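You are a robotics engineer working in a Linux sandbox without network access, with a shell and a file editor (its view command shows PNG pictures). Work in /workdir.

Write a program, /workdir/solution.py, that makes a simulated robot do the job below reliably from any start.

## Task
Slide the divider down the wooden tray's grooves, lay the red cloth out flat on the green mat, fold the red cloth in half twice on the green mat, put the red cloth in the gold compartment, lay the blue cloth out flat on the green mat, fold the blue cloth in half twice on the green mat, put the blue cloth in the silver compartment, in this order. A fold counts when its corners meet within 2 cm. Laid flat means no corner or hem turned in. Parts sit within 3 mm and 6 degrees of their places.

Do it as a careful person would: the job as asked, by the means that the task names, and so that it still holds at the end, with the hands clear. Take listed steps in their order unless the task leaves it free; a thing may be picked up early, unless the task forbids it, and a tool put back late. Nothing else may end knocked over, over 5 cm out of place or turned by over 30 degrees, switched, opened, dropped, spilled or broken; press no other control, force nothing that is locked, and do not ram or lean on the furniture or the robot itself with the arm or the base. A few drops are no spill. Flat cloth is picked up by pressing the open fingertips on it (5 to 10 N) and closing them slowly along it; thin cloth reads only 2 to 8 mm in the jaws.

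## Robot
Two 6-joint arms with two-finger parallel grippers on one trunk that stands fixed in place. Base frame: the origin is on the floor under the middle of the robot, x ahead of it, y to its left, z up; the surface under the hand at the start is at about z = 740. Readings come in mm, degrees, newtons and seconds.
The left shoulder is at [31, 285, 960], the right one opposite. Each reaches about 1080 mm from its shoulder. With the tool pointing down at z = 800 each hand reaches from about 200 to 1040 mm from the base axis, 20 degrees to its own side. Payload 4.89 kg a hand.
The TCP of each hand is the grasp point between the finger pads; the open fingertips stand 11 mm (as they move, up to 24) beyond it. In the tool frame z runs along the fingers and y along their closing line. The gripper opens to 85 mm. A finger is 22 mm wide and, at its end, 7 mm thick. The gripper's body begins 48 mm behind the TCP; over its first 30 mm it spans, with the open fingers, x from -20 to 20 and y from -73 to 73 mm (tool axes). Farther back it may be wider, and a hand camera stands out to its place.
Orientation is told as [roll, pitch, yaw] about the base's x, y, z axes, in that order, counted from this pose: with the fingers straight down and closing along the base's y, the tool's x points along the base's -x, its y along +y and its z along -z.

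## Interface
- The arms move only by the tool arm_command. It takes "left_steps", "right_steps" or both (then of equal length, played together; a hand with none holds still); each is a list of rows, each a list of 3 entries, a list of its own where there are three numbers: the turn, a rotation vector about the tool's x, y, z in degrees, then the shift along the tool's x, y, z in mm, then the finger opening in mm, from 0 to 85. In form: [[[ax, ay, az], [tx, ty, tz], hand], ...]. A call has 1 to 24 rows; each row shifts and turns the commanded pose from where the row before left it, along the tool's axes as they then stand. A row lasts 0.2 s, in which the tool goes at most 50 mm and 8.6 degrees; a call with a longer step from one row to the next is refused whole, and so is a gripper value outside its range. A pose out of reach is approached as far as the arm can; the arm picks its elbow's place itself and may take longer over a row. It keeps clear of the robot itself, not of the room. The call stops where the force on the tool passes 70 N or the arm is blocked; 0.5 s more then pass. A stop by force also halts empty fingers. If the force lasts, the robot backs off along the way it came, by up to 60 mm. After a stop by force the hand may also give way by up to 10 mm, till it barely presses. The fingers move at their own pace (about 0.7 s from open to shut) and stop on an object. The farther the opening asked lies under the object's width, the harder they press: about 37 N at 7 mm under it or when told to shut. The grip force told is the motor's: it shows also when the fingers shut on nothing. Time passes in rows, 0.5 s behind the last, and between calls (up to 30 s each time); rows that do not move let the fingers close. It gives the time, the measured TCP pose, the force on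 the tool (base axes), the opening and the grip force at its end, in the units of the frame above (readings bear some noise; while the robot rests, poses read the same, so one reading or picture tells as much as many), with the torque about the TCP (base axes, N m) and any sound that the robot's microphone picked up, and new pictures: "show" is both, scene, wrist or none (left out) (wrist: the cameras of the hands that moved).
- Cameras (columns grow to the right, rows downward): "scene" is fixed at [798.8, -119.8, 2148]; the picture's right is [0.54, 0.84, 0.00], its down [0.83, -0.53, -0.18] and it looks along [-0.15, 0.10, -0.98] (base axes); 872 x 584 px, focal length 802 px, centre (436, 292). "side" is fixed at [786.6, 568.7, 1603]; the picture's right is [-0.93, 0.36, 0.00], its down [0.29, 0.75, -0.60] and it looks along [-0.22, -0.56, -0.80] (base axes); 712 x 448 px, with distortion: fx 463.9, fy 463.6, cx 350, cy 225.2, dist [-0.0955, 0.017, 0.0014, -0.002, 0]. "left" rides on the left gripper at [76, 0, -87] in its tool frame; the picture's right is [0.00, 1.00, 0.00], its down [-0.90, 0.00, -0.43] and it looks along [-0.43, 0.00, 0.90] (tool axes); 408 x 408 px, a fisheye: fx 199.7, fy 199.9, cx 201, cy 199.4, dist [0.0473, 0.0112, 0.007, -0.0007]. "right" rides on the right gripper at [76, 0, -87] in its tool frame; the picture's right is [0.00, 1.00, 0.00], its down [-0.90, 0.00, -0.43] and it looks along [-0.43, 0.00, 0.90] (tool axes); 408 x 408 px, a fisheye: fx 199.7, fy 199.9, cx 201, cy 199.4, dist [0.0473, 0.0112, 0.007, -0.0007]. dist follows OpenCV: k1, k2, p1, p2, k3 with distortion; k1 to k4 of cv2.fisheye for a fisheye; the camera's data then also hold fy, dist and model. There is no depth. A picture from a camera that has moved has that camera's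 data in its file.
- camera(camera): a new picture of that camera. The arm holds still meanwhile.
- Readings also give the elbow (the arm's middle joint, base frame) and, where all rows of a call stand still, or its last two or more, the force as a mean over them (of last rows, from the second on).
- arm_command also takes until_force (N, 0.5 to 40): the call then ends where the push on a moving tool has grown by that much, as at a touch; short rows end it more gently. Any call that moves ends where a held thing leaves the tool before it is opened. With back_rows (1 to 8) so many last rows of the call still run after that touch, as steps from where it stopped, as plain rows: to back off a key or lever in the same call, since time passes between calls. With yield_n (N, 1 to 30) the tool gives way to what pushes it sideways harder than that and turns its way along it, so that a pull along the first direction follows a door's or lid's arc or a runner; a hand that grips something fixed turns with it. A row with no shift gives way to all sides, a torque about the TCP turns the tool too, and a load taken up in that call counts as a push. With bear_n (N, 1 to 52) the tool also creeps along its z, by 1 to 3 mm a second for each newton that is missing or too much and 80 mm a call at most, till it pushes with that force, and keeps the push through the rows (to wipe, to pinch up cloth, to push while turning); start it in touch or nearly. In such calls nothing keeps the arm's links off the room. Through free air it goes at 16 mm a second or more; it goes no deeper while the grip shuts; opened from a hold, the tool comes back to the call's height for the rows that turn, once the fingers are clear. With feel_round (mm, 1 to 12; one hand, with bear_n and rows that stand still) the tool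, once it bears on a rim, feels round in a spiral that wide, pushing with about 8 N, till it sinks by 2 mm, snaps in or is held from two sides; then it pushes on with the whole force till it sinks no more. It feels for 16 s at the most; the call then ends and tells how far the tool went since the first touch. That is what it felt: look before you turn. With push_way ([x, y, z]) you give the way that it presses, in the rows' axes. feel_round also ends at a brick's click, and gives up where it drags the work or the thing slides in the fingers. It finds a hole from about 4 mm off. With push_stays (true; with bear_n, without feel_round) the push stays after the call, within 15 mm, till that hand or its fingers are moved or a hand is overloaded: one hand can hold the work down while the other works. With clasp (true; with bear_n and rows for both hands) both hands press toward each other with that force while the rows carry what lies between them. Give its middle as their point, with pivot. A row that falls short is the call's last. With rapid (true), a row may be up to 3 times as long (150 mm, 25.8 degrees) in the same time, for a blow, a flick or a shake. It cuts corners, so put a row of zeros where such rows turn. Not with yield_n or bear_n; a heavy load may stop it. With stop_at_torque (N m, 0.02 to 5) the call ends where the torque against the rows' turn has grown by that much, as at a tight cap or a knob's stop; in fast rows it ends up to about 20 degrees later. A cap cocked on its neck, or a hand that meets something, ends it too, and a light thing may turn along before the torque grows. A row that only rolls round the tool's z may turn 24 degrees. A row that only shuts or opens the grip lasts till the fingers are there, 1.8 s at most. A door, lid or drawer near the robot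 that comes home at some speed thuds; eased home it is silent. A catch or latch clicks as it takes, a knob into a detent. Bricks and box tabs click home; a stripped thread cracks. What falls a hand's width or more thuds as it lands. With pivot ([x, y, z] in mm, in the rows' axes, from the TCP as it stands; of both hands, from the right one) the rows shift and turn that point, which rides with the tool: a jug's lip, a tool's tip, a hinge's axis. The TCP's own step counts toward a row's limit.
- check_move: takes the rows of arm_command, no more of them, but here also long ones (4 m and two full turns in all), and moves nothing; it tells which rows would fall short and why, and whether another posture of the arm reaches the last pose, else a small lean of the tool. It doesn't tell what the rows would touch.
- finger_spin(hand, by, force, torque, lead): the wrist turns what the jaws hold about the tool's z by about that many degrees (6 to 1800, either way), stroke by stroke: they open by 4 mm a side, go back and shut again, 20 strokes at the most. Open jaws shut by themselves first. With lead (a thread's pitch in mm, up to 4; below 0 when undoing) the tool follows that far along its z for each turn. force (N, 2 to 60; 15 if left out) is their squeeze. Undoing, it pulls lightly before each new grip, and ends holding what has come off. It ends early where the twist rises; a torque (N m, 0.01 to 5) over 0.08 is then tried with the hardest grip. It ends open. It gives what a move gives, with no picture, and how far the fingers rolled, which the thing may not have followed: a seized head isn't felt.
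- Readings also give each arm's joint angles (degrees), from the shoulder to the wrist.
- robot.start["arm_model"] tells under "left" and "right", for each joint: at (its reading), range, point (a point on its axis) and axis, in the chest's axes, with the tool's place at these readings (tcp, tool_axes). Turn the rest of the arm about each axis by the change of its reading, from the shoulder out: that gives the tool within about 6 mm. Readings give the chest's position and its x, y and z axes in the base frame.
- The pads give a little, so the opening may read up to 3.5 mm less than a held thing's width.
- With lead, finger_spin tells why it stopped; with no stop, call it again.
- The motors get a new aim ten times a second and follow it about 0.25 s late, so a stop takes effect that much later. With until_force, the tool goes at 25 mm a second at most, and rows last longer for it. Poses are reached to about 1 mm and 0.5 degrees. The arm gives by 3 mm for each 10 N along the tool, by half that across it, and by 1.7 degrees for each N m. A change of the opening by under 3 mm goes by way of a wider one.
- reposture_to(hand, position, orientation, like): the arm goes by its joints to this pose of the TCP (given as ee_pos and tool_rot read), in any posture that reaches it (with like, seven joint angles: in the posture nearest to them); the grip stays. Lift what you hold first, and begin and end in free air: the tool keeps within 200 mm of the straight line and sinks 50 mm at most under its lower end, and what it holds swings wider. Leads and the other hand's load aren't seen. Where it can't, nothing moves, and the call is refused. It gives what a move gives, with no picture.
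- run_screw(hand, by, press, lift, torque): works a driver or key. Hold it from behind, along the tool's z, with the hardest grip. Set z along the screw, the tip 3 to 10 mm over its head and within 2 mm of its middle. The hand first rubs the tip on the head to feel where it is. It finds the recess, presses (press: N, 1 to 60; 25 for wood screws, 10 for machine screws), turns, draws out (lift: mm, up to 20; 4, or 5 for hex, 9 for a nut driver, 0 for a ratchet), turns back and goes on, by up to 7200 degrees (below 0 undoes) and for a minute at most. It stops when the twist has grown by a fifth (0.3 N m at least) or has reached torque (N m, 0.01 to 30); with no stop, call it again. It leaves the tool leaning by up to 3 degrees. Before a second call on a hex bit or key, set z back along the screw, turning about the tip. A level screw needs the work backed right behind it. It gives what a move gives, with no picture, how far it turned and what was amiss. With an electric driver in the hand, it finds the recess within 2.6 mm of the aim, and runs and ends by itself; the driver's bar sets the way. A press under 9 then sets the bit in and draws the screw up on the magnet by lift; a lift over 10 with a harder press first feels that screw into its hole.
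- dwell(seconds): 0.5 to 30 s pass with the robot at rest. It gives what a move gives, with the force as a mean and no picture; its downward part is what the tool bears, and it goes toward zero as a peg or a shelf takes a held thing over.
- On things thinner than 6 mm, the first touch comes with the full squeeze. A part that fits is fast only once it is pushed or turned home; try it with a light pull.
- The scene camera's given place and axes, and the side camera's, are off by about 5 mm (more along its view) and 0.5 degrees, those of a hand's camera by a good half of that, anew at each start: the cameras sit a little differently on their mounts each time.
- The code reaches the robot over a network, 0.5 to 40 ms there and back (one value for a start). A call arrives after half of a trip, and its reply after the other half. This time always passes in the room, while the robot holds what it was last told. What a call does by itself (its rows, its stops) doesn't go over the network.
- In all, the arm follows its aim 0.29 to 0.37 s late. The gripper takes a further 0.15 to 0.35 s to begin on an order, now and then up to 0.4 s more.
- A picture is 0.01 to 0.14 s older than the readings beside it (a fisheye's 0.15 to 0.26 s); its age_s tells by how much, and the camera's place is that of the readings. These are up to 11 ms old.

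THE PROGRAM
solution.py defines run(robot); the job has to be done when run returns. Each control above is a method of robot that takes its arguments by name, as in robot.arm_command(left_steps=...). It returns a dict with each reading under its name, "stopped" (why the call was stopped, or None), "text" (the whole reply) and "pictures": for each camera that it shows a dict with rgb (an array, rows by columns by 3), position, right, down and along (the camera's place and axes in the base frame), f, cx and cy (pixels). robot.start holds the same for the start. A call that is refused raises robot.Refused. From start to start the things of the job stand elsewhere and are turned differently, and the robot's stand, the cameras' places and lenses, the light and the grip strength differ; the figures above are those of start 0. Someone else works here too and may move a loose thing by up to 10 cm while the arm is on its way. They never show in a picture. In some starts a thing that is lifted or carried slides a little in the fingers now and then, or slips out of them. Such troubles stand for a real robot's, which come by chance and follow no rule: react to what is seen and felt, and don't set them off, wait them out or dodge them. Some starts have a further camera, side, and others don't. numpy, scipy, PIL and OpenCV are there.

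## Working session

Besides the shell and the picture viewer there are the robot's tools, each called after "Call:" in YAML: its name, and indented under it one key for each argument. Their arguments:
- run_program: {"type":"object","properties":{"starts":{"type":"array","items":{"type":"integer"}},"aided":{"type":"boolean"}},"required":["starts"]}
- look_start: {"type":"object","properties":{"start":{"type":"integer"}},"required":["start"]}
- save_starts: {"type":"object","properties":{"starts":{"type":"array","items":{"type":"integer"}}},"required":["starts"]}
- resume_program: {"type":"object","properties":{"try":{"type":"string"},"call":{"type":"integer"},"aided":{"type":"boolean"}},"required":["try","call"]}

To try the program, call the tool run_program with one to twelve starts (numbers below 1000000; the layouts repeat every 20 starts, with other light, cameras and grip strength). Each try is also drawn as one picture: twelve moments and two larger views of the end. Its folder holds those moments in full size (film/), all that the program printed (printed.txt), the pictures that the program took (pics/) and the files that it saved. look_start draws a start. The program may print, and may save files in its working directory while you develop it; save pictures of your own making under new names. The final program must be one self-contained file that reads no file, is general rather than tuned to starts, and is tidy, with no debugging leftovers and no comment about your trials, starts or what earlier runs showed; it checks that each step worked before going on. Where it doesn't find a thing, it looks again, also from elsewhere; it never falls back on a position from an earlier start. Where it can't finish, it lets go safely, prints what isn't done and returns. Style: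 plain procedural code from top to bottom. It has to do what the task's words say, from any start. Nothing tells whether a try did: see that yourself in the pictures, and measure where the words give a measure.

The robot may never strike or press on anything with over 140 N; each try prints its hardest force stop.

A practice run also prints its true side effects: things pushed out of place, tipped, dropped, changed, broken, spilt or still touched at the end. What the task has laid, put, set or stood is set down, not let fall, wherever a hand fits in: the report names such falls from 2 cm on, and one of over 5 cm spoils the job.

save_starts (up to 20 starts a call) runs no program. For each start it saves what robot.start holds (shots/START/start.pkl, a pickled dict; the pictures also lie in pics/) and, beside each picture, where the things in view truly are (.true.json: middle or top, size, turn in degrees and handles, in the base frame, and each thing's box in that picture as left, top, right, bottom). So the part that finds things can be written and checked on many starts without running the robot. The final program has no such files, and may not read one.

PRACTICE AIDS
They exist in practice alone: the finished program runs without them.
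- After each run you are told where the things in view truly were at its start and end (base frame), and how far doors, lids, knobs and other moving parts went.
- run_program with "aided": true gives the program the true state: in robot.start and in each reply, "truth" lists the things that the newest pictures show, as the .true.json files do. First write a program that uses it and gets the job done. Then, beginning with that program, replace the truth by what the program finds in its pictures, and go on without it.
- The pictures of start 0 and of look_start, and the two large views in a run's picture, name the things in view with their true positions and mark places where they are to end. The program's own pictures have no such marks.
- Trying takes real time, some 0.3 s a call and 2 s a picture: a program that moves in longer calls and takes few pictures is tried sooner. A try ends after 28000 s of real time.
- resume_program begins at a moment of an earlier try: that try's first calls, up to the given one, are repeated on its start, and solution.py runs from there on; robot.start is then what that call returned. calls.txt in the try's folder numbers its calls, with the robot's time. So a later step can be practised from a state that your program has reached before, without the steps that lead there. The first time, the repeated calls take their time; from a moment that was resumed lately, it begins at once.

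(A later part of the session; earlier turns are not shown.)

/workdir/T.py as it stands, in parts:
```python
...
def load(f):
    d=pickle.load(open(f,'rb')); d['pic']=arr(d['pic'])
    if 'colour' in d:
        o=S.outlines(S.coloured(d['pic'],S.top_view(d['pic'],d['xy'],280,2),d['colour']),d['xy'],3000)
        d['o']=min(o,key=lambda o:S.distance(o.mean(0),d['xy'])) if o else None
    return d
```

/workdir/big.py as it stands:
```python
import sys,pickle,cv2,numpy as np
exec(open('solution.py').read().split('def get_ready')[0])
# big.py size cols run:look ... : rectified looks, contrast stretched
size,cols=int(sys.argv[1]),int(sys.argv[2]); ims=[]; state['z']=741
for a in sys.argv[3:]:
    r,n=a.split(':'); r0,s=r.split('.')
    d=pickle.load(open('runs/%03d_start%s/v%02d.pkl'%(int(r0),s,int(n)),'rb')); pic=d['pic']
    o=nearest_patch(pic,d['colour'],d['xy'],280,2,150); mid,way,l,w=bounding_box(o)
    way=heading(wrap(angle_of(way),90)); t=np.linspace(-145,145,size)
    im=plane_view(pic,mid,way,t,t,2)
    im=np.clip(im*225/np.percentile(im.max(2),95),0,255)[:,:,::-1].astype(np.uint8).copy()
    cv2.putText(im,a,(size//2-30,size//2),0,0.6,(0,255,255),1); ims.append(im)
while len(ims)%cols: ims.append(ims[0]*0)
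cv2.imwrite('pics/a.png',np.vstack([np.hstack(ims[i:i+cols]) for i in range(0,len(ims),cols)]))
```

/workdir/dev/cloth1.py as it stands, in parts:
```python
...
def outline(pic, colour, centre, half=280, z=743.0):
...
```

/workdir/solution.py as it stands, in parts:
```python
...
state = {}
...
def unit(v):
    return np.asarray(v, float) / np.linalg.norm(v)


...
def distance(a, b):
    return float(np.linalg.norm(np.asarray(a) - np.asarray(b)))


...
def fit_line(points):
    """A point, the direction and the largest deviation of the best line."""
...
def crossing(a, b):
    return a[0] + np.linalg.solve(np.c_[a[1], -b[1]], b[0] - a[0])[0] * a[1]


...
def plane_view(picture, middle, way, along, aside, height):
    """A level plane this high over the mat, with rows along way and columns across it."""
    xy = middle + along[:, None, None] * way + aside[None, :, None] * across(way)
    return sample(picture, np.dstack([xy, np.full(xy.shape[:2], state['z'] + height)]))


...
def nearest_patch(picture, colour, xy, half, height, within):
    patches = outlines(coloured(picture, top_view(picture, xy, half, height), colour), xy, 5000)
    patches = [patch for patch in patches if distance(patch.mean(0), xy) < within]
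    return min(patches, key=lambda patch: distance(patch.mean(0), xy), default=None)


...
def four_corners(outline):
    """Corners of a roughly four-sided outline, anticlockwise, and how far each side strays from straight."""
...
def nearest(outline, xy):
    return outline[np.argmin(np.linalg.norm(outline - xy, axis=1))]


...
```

View /workdir/pics/a.png

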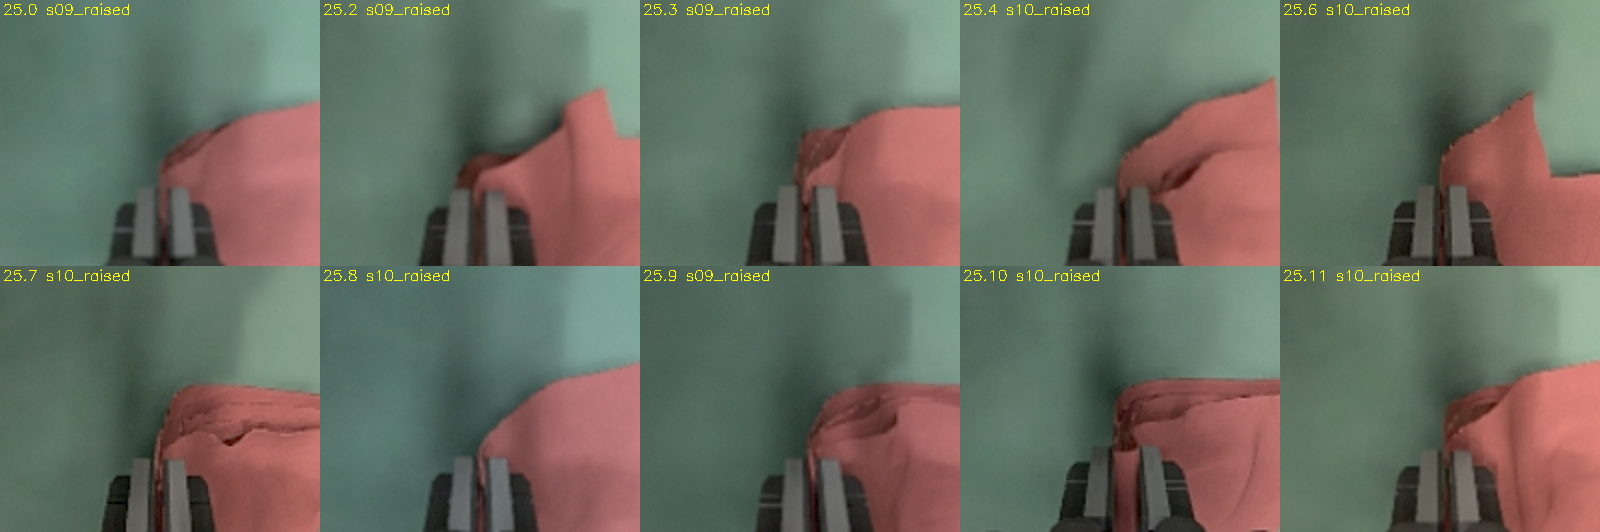

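```bash
cd /workdir; cat > no.py <<'EOF'
import sys,glob,re,pickle,numpy as np
exec(open('solution.py').read().split('def get_ready')[0])
state['z']=741.0
def log(*a): pass
for g in sys.argv[1:]:
 for d in sorted(glob.glob('runs/'+g),key=lambda d:int(d.split('start')[1].split('_')[0])):
    out='';hit=False
    for l in open(d+'/log.txt'):
        w=l.split()
        if len(w)<2: continue
        if w[1]=='LOOK':
            if w[3].startswith('it') and 'area' in l and float(w[5])>0.9*254**2:
                v=pickle.load(open(f'{d}/v{int(w[2]):02d}.pkl','rb')); o=nearest_patch(v['pic'],v['colour'],v['xy'],280,2,120)
                c,s=four_corners(o); m=c.mean(0); b=[(distance(x,nearest(o,x)),x) for x in c]
                n=['%s%s%.0f'%('NF'[int(x[0]>m[0])],'RL'[int(x[1]>m[1])],k) for k,x in b if k>6.9]
                hit|=any(6.9<k<14 for k,x in b)
                out+=' %s[%s]'%(w[2],','.join(n))
            elif w[3]=='once': out+=' |'
            elif w[3].startswith('it'): out+=' .'
        if w[1]=='HEM' and w[2]!='None':
            h=eval(l.split('HEM')[1]); out+='L'+('n' if h[2][0]>0.4 else 'f' if h[2][0]<-0.4 else '-')
        for k,c in (('SHAKE','S'),('STRETCH','t'),('SMOOTH','m'),('BRUSH','B'),('UNTUCK','U'),('ROUND','o')):
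            if w[1]==k: out+=c
    if hit: print(d[5:],out)
EOF
python3 no.py '019_*' '020_*' '021_*' '023_*' '024_*' '025_*' 2>&1 | cut -c1-330
```

```text
019_start0  . .Ln .Ln .Lf .Ln .Ln .L-o .Ln .Ln .m 12[] | .Ln .m 18[NL12] .Lf 20[]m 21[] |
019_start1  . .Ln .Lf .m 6[] | . .Ln . . . .Ln .Lf .m 20[NR8,FR21] 21[NL9,FR16]Lf .m 23[NL8,FR8,FL11] .Ln 25[NL7,FR18]
019_start2  . .Ln .Ln .L-o .Ln . .Lf .Ln .L-o .Ln 13[]m 14[FR8] .Ln .m 17[] | . .
019_start3  . .Ln . .Ln .Ln .Ln .Ln .L-o .Ln .Ln .Ln .m 15[] | . .Ln .Lf 24[NR7]m
019_start5  . .Ln .m 5[]Lf .Ln .Lf .Ln .m 10[NR7] .Lf .Ln . . . . . .Ln . . .Lf .
019_start7  . . .Ln .Lf .m 7[]Ln .m 9[]Lf .m 11[FL7] .Lf .m 14[]Lf 15[]m 16[FL7] .Ln .m 19[]Lf .m 21[]Ln .m 23[]Ln 24[NR7]m 25[]Lf .m 27[]Ln
019_start8  . .Ln . .Ln .m 7[NR8]Lf 8[]m 9[] | .Lf .Lf .L-o .Lf 17[]m 18[]Ln . .Ln .Lf . .Lf .
019_start9  . .Lf . .Lf .m 7[FR24,FL16]Ln .m 9[] | . .Ln .L-o .Ln .Lf .m 21[NR13] 22[]Lf 23[NR8]m 24[NR10] .Lf 26[NR8]m
019_start10  . .Ln .Lf .m 6[NR9] .Lf .m 9[] | . . . .Ln .Lf . . .Ln
019_start11  . .Ln . .L-o .Ln 7[NR8,FR12]m 8[NR8,FR16] 9[NL8,NR7]Ln 10[NL7,NR8]m 11[] |
020_start0  . .Ln .Ln .L-o .Ln .Lf .Ln .Lf .m 11[FL9]Ln .m 13[FL9] 14[FL15]Ln .m 16[FL12] 17[NL8,FR8,FL15]Ln .m 19[NL8,FL12] 20[NL8,FL12]Ln .m 22[NL7,FL11] 23[NL8,FR8,FL15]Ln .m 25[NL8,FL12] 26[NL10,FR8,FL17]Ln .m 28[FL12] 29[FL13]Ln .m 31[FL12] 32[NL7,FR7,FL17]Ln .m 34[NL8,FL13] 35[NL10,FR8,FL17]Ln
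020_start1  . . . . .Lf .Ln . .Lf .Lf .Ln 12[NL8,FR13]m 13[FR13]Lf .m 15[FR15]L-o .Ln .m 18[FL13]Ln .m 20[FL12]L-o 21[FL12]Ln .m 23[FL12] 24[FL13,NL11]Ln .m 26[FL13] 27[FL22,NL12]Ln .m
020_start2  . .Ln .L-o .Lf .m 7[FL9]Ln .m 9[FL9]Lf .m 11[] | .Lf .Ln 18[NL13,NR13]m 19[NL18,NR9]Lf 20[NR10,FR8]m 21[FL8] 22[FL14]Ln 23[NL9]m 24[] | .L-o .Ln
020_start3  . .Lf .Ln .L-o .Ln .m 8[]Lf .m 10[] | . .Lf .Ln 20[FR7]m 21[] |
020_start4  . .Ln .L-o .Lf .m 7[NL26,FR7]L-o 8[NL26]Ln .m 10[NL19,NR8,FR9] .Lf .Ln .m 14[NL15,NR13,FR8] .Ln .m .L-o .Lf .L-o .Lf .Ln .m 23[NL8,NR10] 24[NL11,NR8]Ln .m 26[NL12,NR9] .Ln .Lf .m 30[] .Ln .m 33[] |
020_start5  . . .Lf .Ln .m 7[NL8,FR15]L-o 8[NL8,FR16]Lf 9[FR8]m 10[FR10]Ln .m 12[FR11] 13[NR13,FR20,FL8]Ln .m 15[FR15] 16[FR22,FL21]Ln .m 18[FR15] 19[FR13]L-o 20[NR8,FR14]Lf .m 22[] | . . .Ln .m
020_start6  . .Ln .L-o .Ln .m 7[] | .Ln .Ln .Lf .Lf .Ln .Lf .L-o .Ln .Ln .Ln .Lf 23[NL12,NR20]Lf 24[NL12,NR20]Lf .Lf .L-o .Lf 28[NL10,NR19]Ln
020_start7  . .Lf .Ln .L-o .Lf 7[]m 8[] | .Ln .Lf 15[NL10]m 16[NL7]Lf 17[NL8]m 18[] | .Ln .Lf .m .Ln .m 28[FL11]Lf .m 30[] 31[FL14]Ln .m 33[] |
020_start8  . .Lf .Ln .m 6[]Lf 7[NL7]m 8[] 9[NL7,NR7]Lf .m 11[] | . . .Ln .Lf .m .Lf 24[NL8]m 25[]Lf .m 27[] |
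020_start10  . . .Ln .Lf .m 7[NR7]Ln .m 9[] 10[NR8]Lf .m 12[] | . .Ln .L-o .Ln 23[]m 24[]Lf .m 26[] .Lf .m 29[FL9] 30[FL14]Ln .m 32[] |
020_start11  . .Ln .m 5[NR12]Lf 6[FR8]m 7[] | . . .Lf . .Ln . . . . .Lf .m 23[NL9,FL11]Ln 24[NL7,FL12]m 25[FL13] 26[FR10,FL23]Ln .m 28[NL7,FL15]
021_start0  . . . . . . . .Lf .Ln .L-o .Ln .Ln .m 15[FL21] .Ln .m 18[NL8,FL20] 19[NL7,FL21]Lf .m 21[FL22] . . .Ln
021_start3  . . .Ln .Lf .m 7[FL13] 8[]L-o 9[]Ln 10[]m 11[] | .Ln .Lf .Ln .Lf .m .L-o .Ln .m 23[NL18,NR8] .Ln .m 26[NL20,NR13]Lf
021_start4  . .Ln .Lf .Lf .Ln .L-o .Ln .m .L-o .Ln .m .Lf .m 15[FR13] .Ln .L-o .Ln .Lf .m 21[FR23,FL7] .Ln .L-o .Ln .Lf .m 27[FR21]
021_start5  . .Lf .m .Ln .m 7[] | .Ln .Lf .L-o .Lf .Ln 16[]m 17[]Ln 18[]m 19[] | .Lf .Ln .m 26[NR10] .Lf 28[NR15,FL11]Ln
021_start6  . .Lf .Ln .m 6[] | . .Lf 14[FL8]m 15[]Ln 16[]m 17[] | .Ln .Lf .m 24[FR9] 25[FR9] 26[FR10]Ln 27[FR11]m 28[FR11] 29[FR11] 30[NR9,FR15,FL8]Lf
021_start7  . .Ln .Lf .m 6[] | . . .Lf .Ln .m 15[NR13,FL13]L-o .Ln .m 18[FL14]Ln .m 20[NR7,FL14] .Ln .m 23[FL16] .Ln .m 26[FL13] 27[]L-o .Lf .m 30[FL8]
021_start8  . . . . . .Lf . .Lf .Ln .L-o .Ln .m .Ln .m .Ln .m 18[NR19]Ln .m 20[NR17,NL9]Ln .m 22[NL9,NR18,FL10]Ln .Lf .Ln .Lf
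021_start9  . .Ln .m .L-o .Lf .Ln .m .Lf .Ln .m .L-o .Ln 14[]m 15[]Lf 16[]m 17[]Ln 18[FL7]m 19[]Lf 20[]m 21[]Ln .m 23[]L-o 24[]Lf 25[]m 26[]Lf 27[]m 28[]Lf 29[]m
021_start11  . .Ln .L-o .Ln .m 7[NR9]L-o 8[FL14]Lf 9[NL8]m 10[]Lf 11[]m 12[] | . .Ln .Lf .m 22[] |
023_start0  .S .Ln .m 5[]t 6[]t 7[] |S .S .S .S .Ln .Ln .Lf .L-o .Ln .m 20[FR10]t 21[FR10]t 22[FR9]Ln 23[NR7,FR10]m 24[FR9]t 25[FR9]L-o 26[FR9]Ln .m 28[FL9]Ln .m 30[FL8]Lf .m 32[] |
023_start1  .S .Lf .Ln 5[]m 6[] |S .Ln .m 12[NL9,NR11]t 13[NL13,NR10]t 14[NL12,NR11]Lf .m 16[NL13,NR8]t 17[NL12,NR10]L-o 18[FL14,NR9]Ln .m 20[NL10,FL17]t 21[NL12,FL16]L-o 22[FL13,FR17]t 23[FL11,FR16]t 24[FL11,FR16]Ln .t 26[FL9,NL13,FR19]t 27[NL10,FR18,FL10]Lf .m 29[FL11,FR16]t 30[FL11,FR19]t 31[FR16,FL10]Ln .t 33[FL11,NR8,FR21]L
023_start2  .S .Lf .Ln .m 6[] | .S .Ln .Lf .S .S .S .Ln .Lf .Ln .m 22[FR12]L-o 23[FR13]t 24[FR12]Ln .m 26[FL11]L-o 27[FL12]t 28[FL11]Ln
023_start3  .S .Ln .m 5[] | .S .S .Ln .Lf .m 16[NR16,FR9]t .t 18[NR14,FR13]L-o 19[NL18,NR14]t 20[NL16,NR13]Ln .m 22[NL19,NR15]t 23[NR22,NL18]Lf 24[]m 25[]t 26[] |S .Ln .Lf 32[NR7,FR9]m 33[FR7]L-o 34[]t 35[] |S
023_start4  .S .S .Ln .m .t .t .t .t 10[NL9]t 11[]t 12[]t 13[]t 14[]Lf .m 16[FR7]t 17[]L-o 18[]t 19[]Ln 20[]m 21[]t 22[] |S .S .Ln .Lf .m .t 31[NL10,FL12]t 32[FL12,NL12]t 33[FL11,NL10]t 34[NL11,FL11]t 35[FL12,NL11]L-o .t 37[FL13,NL12]t 38[NL11,FL12]Ln
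023_start5  .S .Ln 4[]m 5[] |S .Ln .m .t .t .t 14[NR8,FR13,NL10]t 15[NL12,NR7,FR14,FL8]t 16[NR8,FR13,NL11]Lf .m 18[FR13,FL7]t 19[FL9,NR8,FR15]t 20[FR17,FL9]t 21[NR8,FR18]t 22[FR17]Ln .m 24[NL7,NR7,FR18]L-o 25[NR9,FR19]t 26[NL9,NR8,FR18]Lf 27[NL9,NR7]m 28[]t 29[FR14]t 30[FR14]Ln .m 32[FR11]t 33[FR11]Ln .m 35[FR11]t 36[FR11]Lf
023_start6  .S .Ln .m .t .t .t .t .L-o .t .Ln 12[]m 13[] | .S .Ln .Lf .m 23[NR11,FR9,FL7]t 24[NL7,NR13,FR10]t 25[NR13,FR10,FL9,NL8]L-o 26[NL10,NR14,FR9,FL9]t 27[FL8,NR9,NR15,FR13]Ln .m 29[]t 30[]t 31[] |S .Lf
023_start7  .S .Ln .Lf .m 6[] | .S .Ln .Lf 15[NL10]m 16[NL8]L-o 17[FL7]t 18[NL8]Ln 19[FL7]m 20[FL7]Ln 21[NR9]m 22[]t 23[FL7] |
023_start8  .S .Ln .m .t .t .L-o .t .Ln 10[]m 11[] | .S .L-o .Ln .m .t .t .t .Lf 25[FR7]m 26[]t 27[] |
023_start9  .S .Ln .L-o .Ln .m 7[NR8]Lf .m 9[]t 10[] |S .Ln .Lf .S .S .S .Lf .Ln .m 22[NR8]t 23[FL7]t 24[FL7]t 25[FL8]L-o 26[FL9]t 27[FL8]Ln 28[FR8]m 29[FR9]L-o 30[FR8]t
023_start10  .S .L-o .Ln .m 6[]t 7[]t 8[] | .m 11[] | .S .Ln .Lf .Ln .m .t 23[NL9,NR17,FR14,FL7]t 24[NL9,NR20,FR8]t 25[NL8,NR21,FR9]Lf 26[NL9]m 27[NL8]L-o 28[FL9,NR10]t 29[NL10,NR9]Lf 30[NL9]m 31[NL9]Ln .m 33[NL10]Lf
023_start11  .S .Lf .Ln 5[FL8]m 6[FL8]t 7[NL7,FL11]t 8[FL10]t 9[FL8]L-o 10[NL10,FL11]t 11[FL9]Ln .m 13[]t 14[]t 15[] | 17[NR9]m 18[]t 19[]t 20[]t 21[]Ln .m 23[]t 24[]Lf .m 26[]t 27[]t 28[]L-o 29[]Ln .m 31[]t 32[NR8]Ln .m 34[]t 35[]t 36[]L-o
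024_start12  .S .Ln .m .t .t .t .t .L-o .t .Ln .m 13[] | .Lf .Lf .Lf .Ln .Lf .m .t 22[NL9,FR10,FL25]B .t .t .t 26[NL7,FL28]t 27[FL26,FR9]t 28[FR9,FL25]B
024_start13  .S .Ln .m .t .t .t .t .L-o .t .Ln .m 13[] |S .Ln .Lf .m 21[FR10]B 22[FR11]B 23[]t 24[]t 25[FR7]t 26[]Ln 27[]m 28[FR8]B
024_start14  .S .Ln .Lf .L-o .t .t .t .Ln 10[FR11]m 11[FR10]B 12[FR10]B 13[FR9]t 14[FR8]L-o 15[FR8]t 16[FR8]Ln 17[FL10]m 18[FL10]B 19[FL8]B 20[FL8]t 21[] |S .Lf .Ln
024_start15  .S .Ln .m .t .t .Lf 8[]m 9[] |S .S .Ln .m 17[NL10]B 18[NL10,FR7]B 19[NL8,FR7]t 20[NL8]Lf .m 22[NL10]B 23[NL8,FR7]B 24[NL10]B 25[NL9]B
024_start16  .S .Ln .Lf .Ln .m 7[FR8]B 8[FR7]B 9[FR8]B 10[NL7,FR9]B 11[FR7]t 12[FR8]L-o 13[FR8]t 14[FR8]Ln 15[FR9]m 16[FR9]B 17[FR8]B 18[FR9]B 19[]t 20[FR9]t 21[FR9]Ln 22[]m 23[] |
024_start19  .S .Lf .m 5[] | .S .Ln .L-o .Ln .Lf 17[NR12,FL11]m 18[NR11,FL10]B 19[NR11,FL9]B 20[FL10,NR9]B 21[NR9]t 22[NR9]L-o 23[NR10]t 24[NR12]t 25[NR11]Ln 26[FR12]m
024_start20  .S .Ln .m .t 6[NL8]B 7[NR11]B 8[] |S .S .S .Lf .Ln .Lf .m .t .t .B .t .B .t 25[FR14]B
024_start21  .S .Ln .m .t .t 7[NR9]B 8[] | .S .Lf .m .t .t .Ln .t .t .t .t .t .Ln 27[FR7]m 28[] |
024_start22  .S .Ln .m .t .t .t .L-o .t .Ln 11[NL7]m 12[]t 13[]B 14[] | .Lf .Ln .m 19[NR9]B 20[FR7]B 21[] |
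024_start23  .S .L-o .Ln 5[]m 6[]t 7[] | 9[]m 10[]t 11[] | .S .Ln .S .Ln 22[NR9,FL8]m 23[] |S
025_start3  .S .t .t 5[NL10,FL18]U 6[NL10,FL20]B 7[FL18]U 8[FL18]U 9[FL19]B 10[FL18]t 11[FL17]Ln 12[FL7]m 13[] | .S
025_start4  .S .Ln .Lf 5[FL8]m 6[FL7]U 7[FL7]B 8[] | .S .Ln .S
025_start8  .S .Ln .m .t 6[]t 7[NL8]U 8[]o .B 10[NR8]U 11[NR8] | .S
025_start10  .S .Ln .Lf .m 6[]U 7[NL8]B 8[NR8]U 9[NR7]B 10[] | .S
```

```bash
cd /workdir; ls runs/020_start0/film runs/020_start1/film; python3 big.py 400 4 20.0:11 20.0:16 20.0:22 20.0:31 20.1:15 20.1:20 21.0:15 21.0:21 21.8:18 21.8:20 23.1:17 23.1:29
```

```text
runs/020_start0/film:
00_0s.png
01_40s.png
02_64s.png
03_102s.png
04_131s.png
05_192s.png
06_244s.png
07_348s.png
08_431s.png
09_599s.png
10_702s.png
11_805s.png

runs/020_start1/film:
00_0s.png
01_41s.png
02_65s.png
03_100s.png
04_146s.png
05_187s.png
06_262s.png
07_331s.png
08_470s.png
09_650s.png
10_722s.png
11_804s.png
```

View /workdir/pics/a.png

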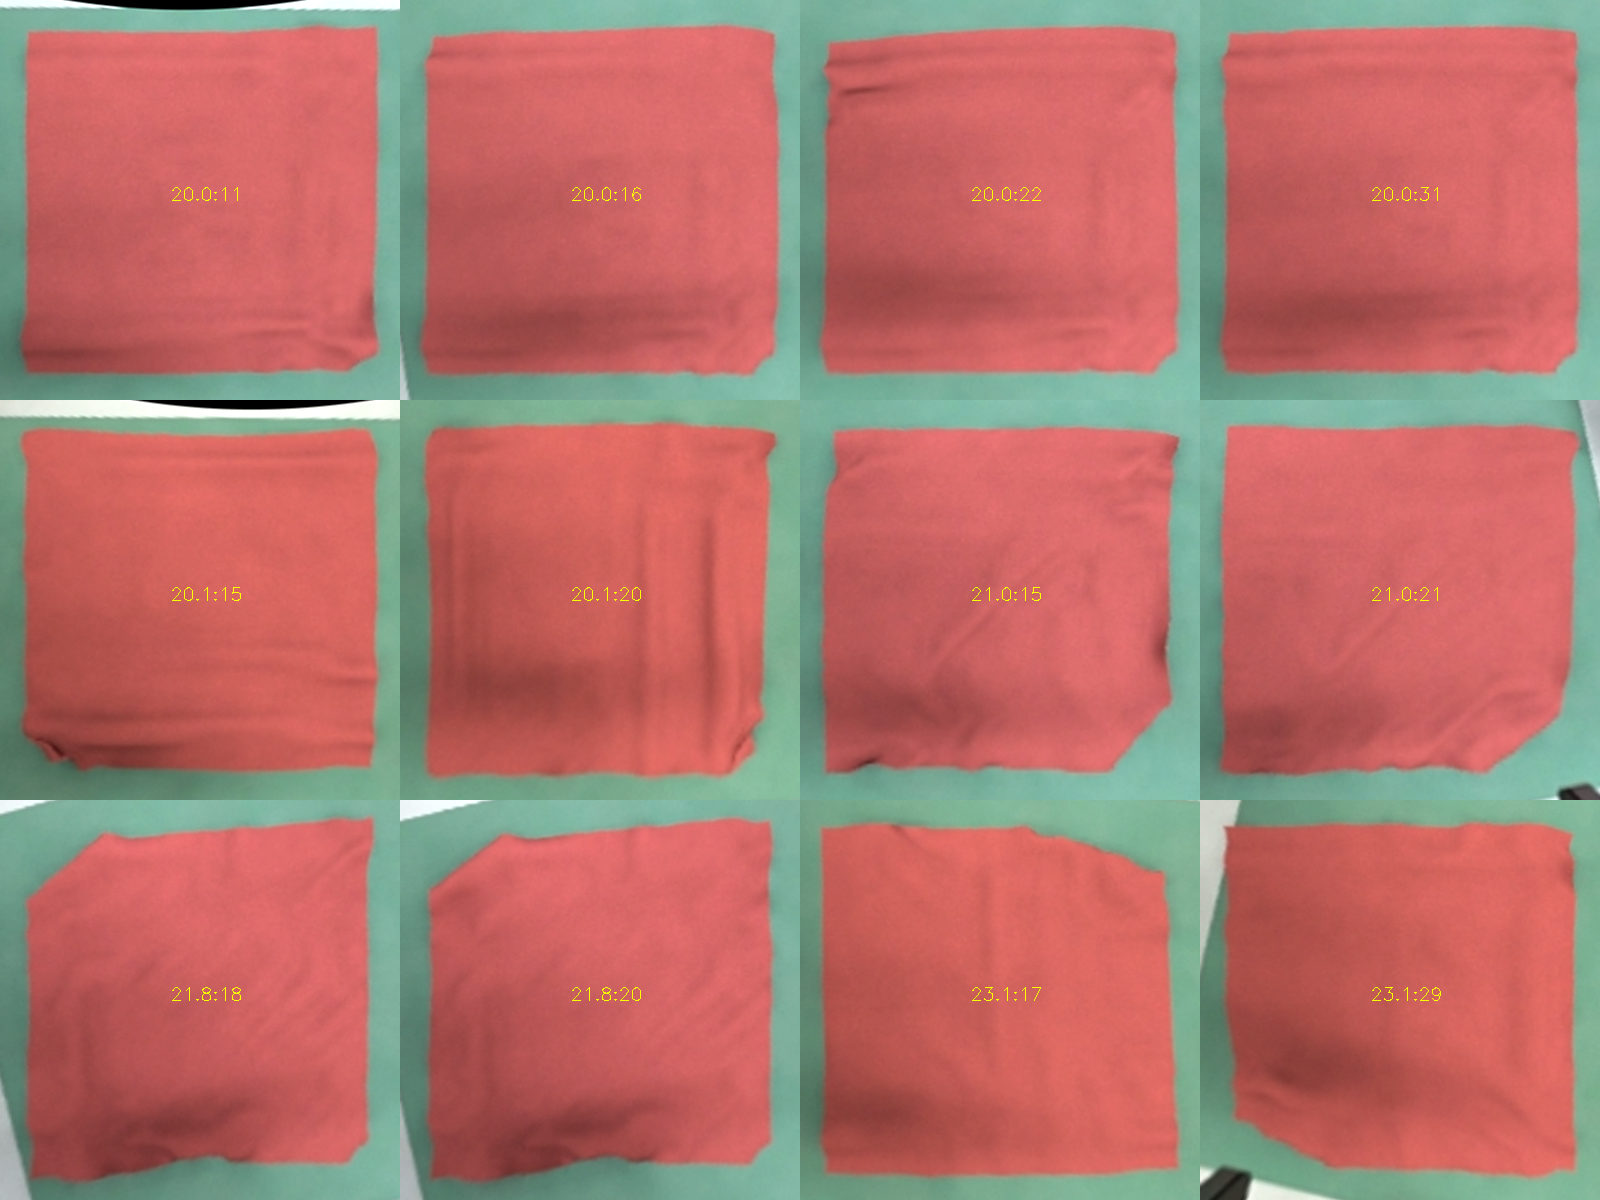

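```bash
cd /workdir; cat > nc.py <<'EOF'
import sys,glob,re,pickle,numpy as np,cv2
exec(open('solution.py').read().split('def get_ready')[0])
state['z']=741.0
def log(*a): pass
def local(outline,corner,lo=20,hi=50):
    k=np.argmin(np.linalg.norm(outline-corner,axis=1)); gap=distance(outline[k],corner)
    lo=int(max(lo,1.5*gap+6)); n=len(outline)
    a=fit_line(outline[(k-np.arange(lo,lo+30))%n]); b=fit_line(outline[(k+np.arange(lo,lo+30))%n])
    tip=crossing(a,b); return distance(tip,nearest(outline,tip))
R=[]
for g in ('023_*','024_*','025_*'):
 for d in sorted(glob.glob('runs/'+g)):
    for l in open(d+'/log.txt'):
        w=l.split()
        if len(w)>5 and w[1]=='LOOK' and w[3].startswith('it') and 'area' in l and float(w[5])>0.94*254**2:
            v=pickle.load(open(f'{d}/v{int(w[2]):02d}.pkl','rb')); o=nearest_patch(v['pic'],v['colour'],v['xy'],280,2,120)
            c,s=four_corners(o)
            for k,x in enumerate(c):
                g_,l_=distance(x,nearest(o,x)),local(o,x,16)
                if max(g_,l_)>4.5 and max(g_,l_)<11:
                    way=unit(c[(k+1)%4]-x); st=np.linspace(-12,48,100)
                    im=plane_view(v['pic'],x,way,st,st,2); im=(255*(np.clip(im,0,255)/255.)**0.65)[:,:,::-1].astype(np.uint8).copy()
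                    cv2.putText(im,'%.1f/%.1f'%(l_,g_),(28,92),0,0.42,(0,255,255),1); R.append((l_,g_,im))
R.sort(key=lambda r:r[0]); print(len(R))
R=[R[int(i)] for i in np.linspace(0,len(R)-1,160)]
cv2.imwrite('pics/a.png',np.vstack([np.hstack([r[2] for r in R[i:i+16]]) for i in range(0,160,16)]))
EOF
python3 nc.py
```

```text
444
```

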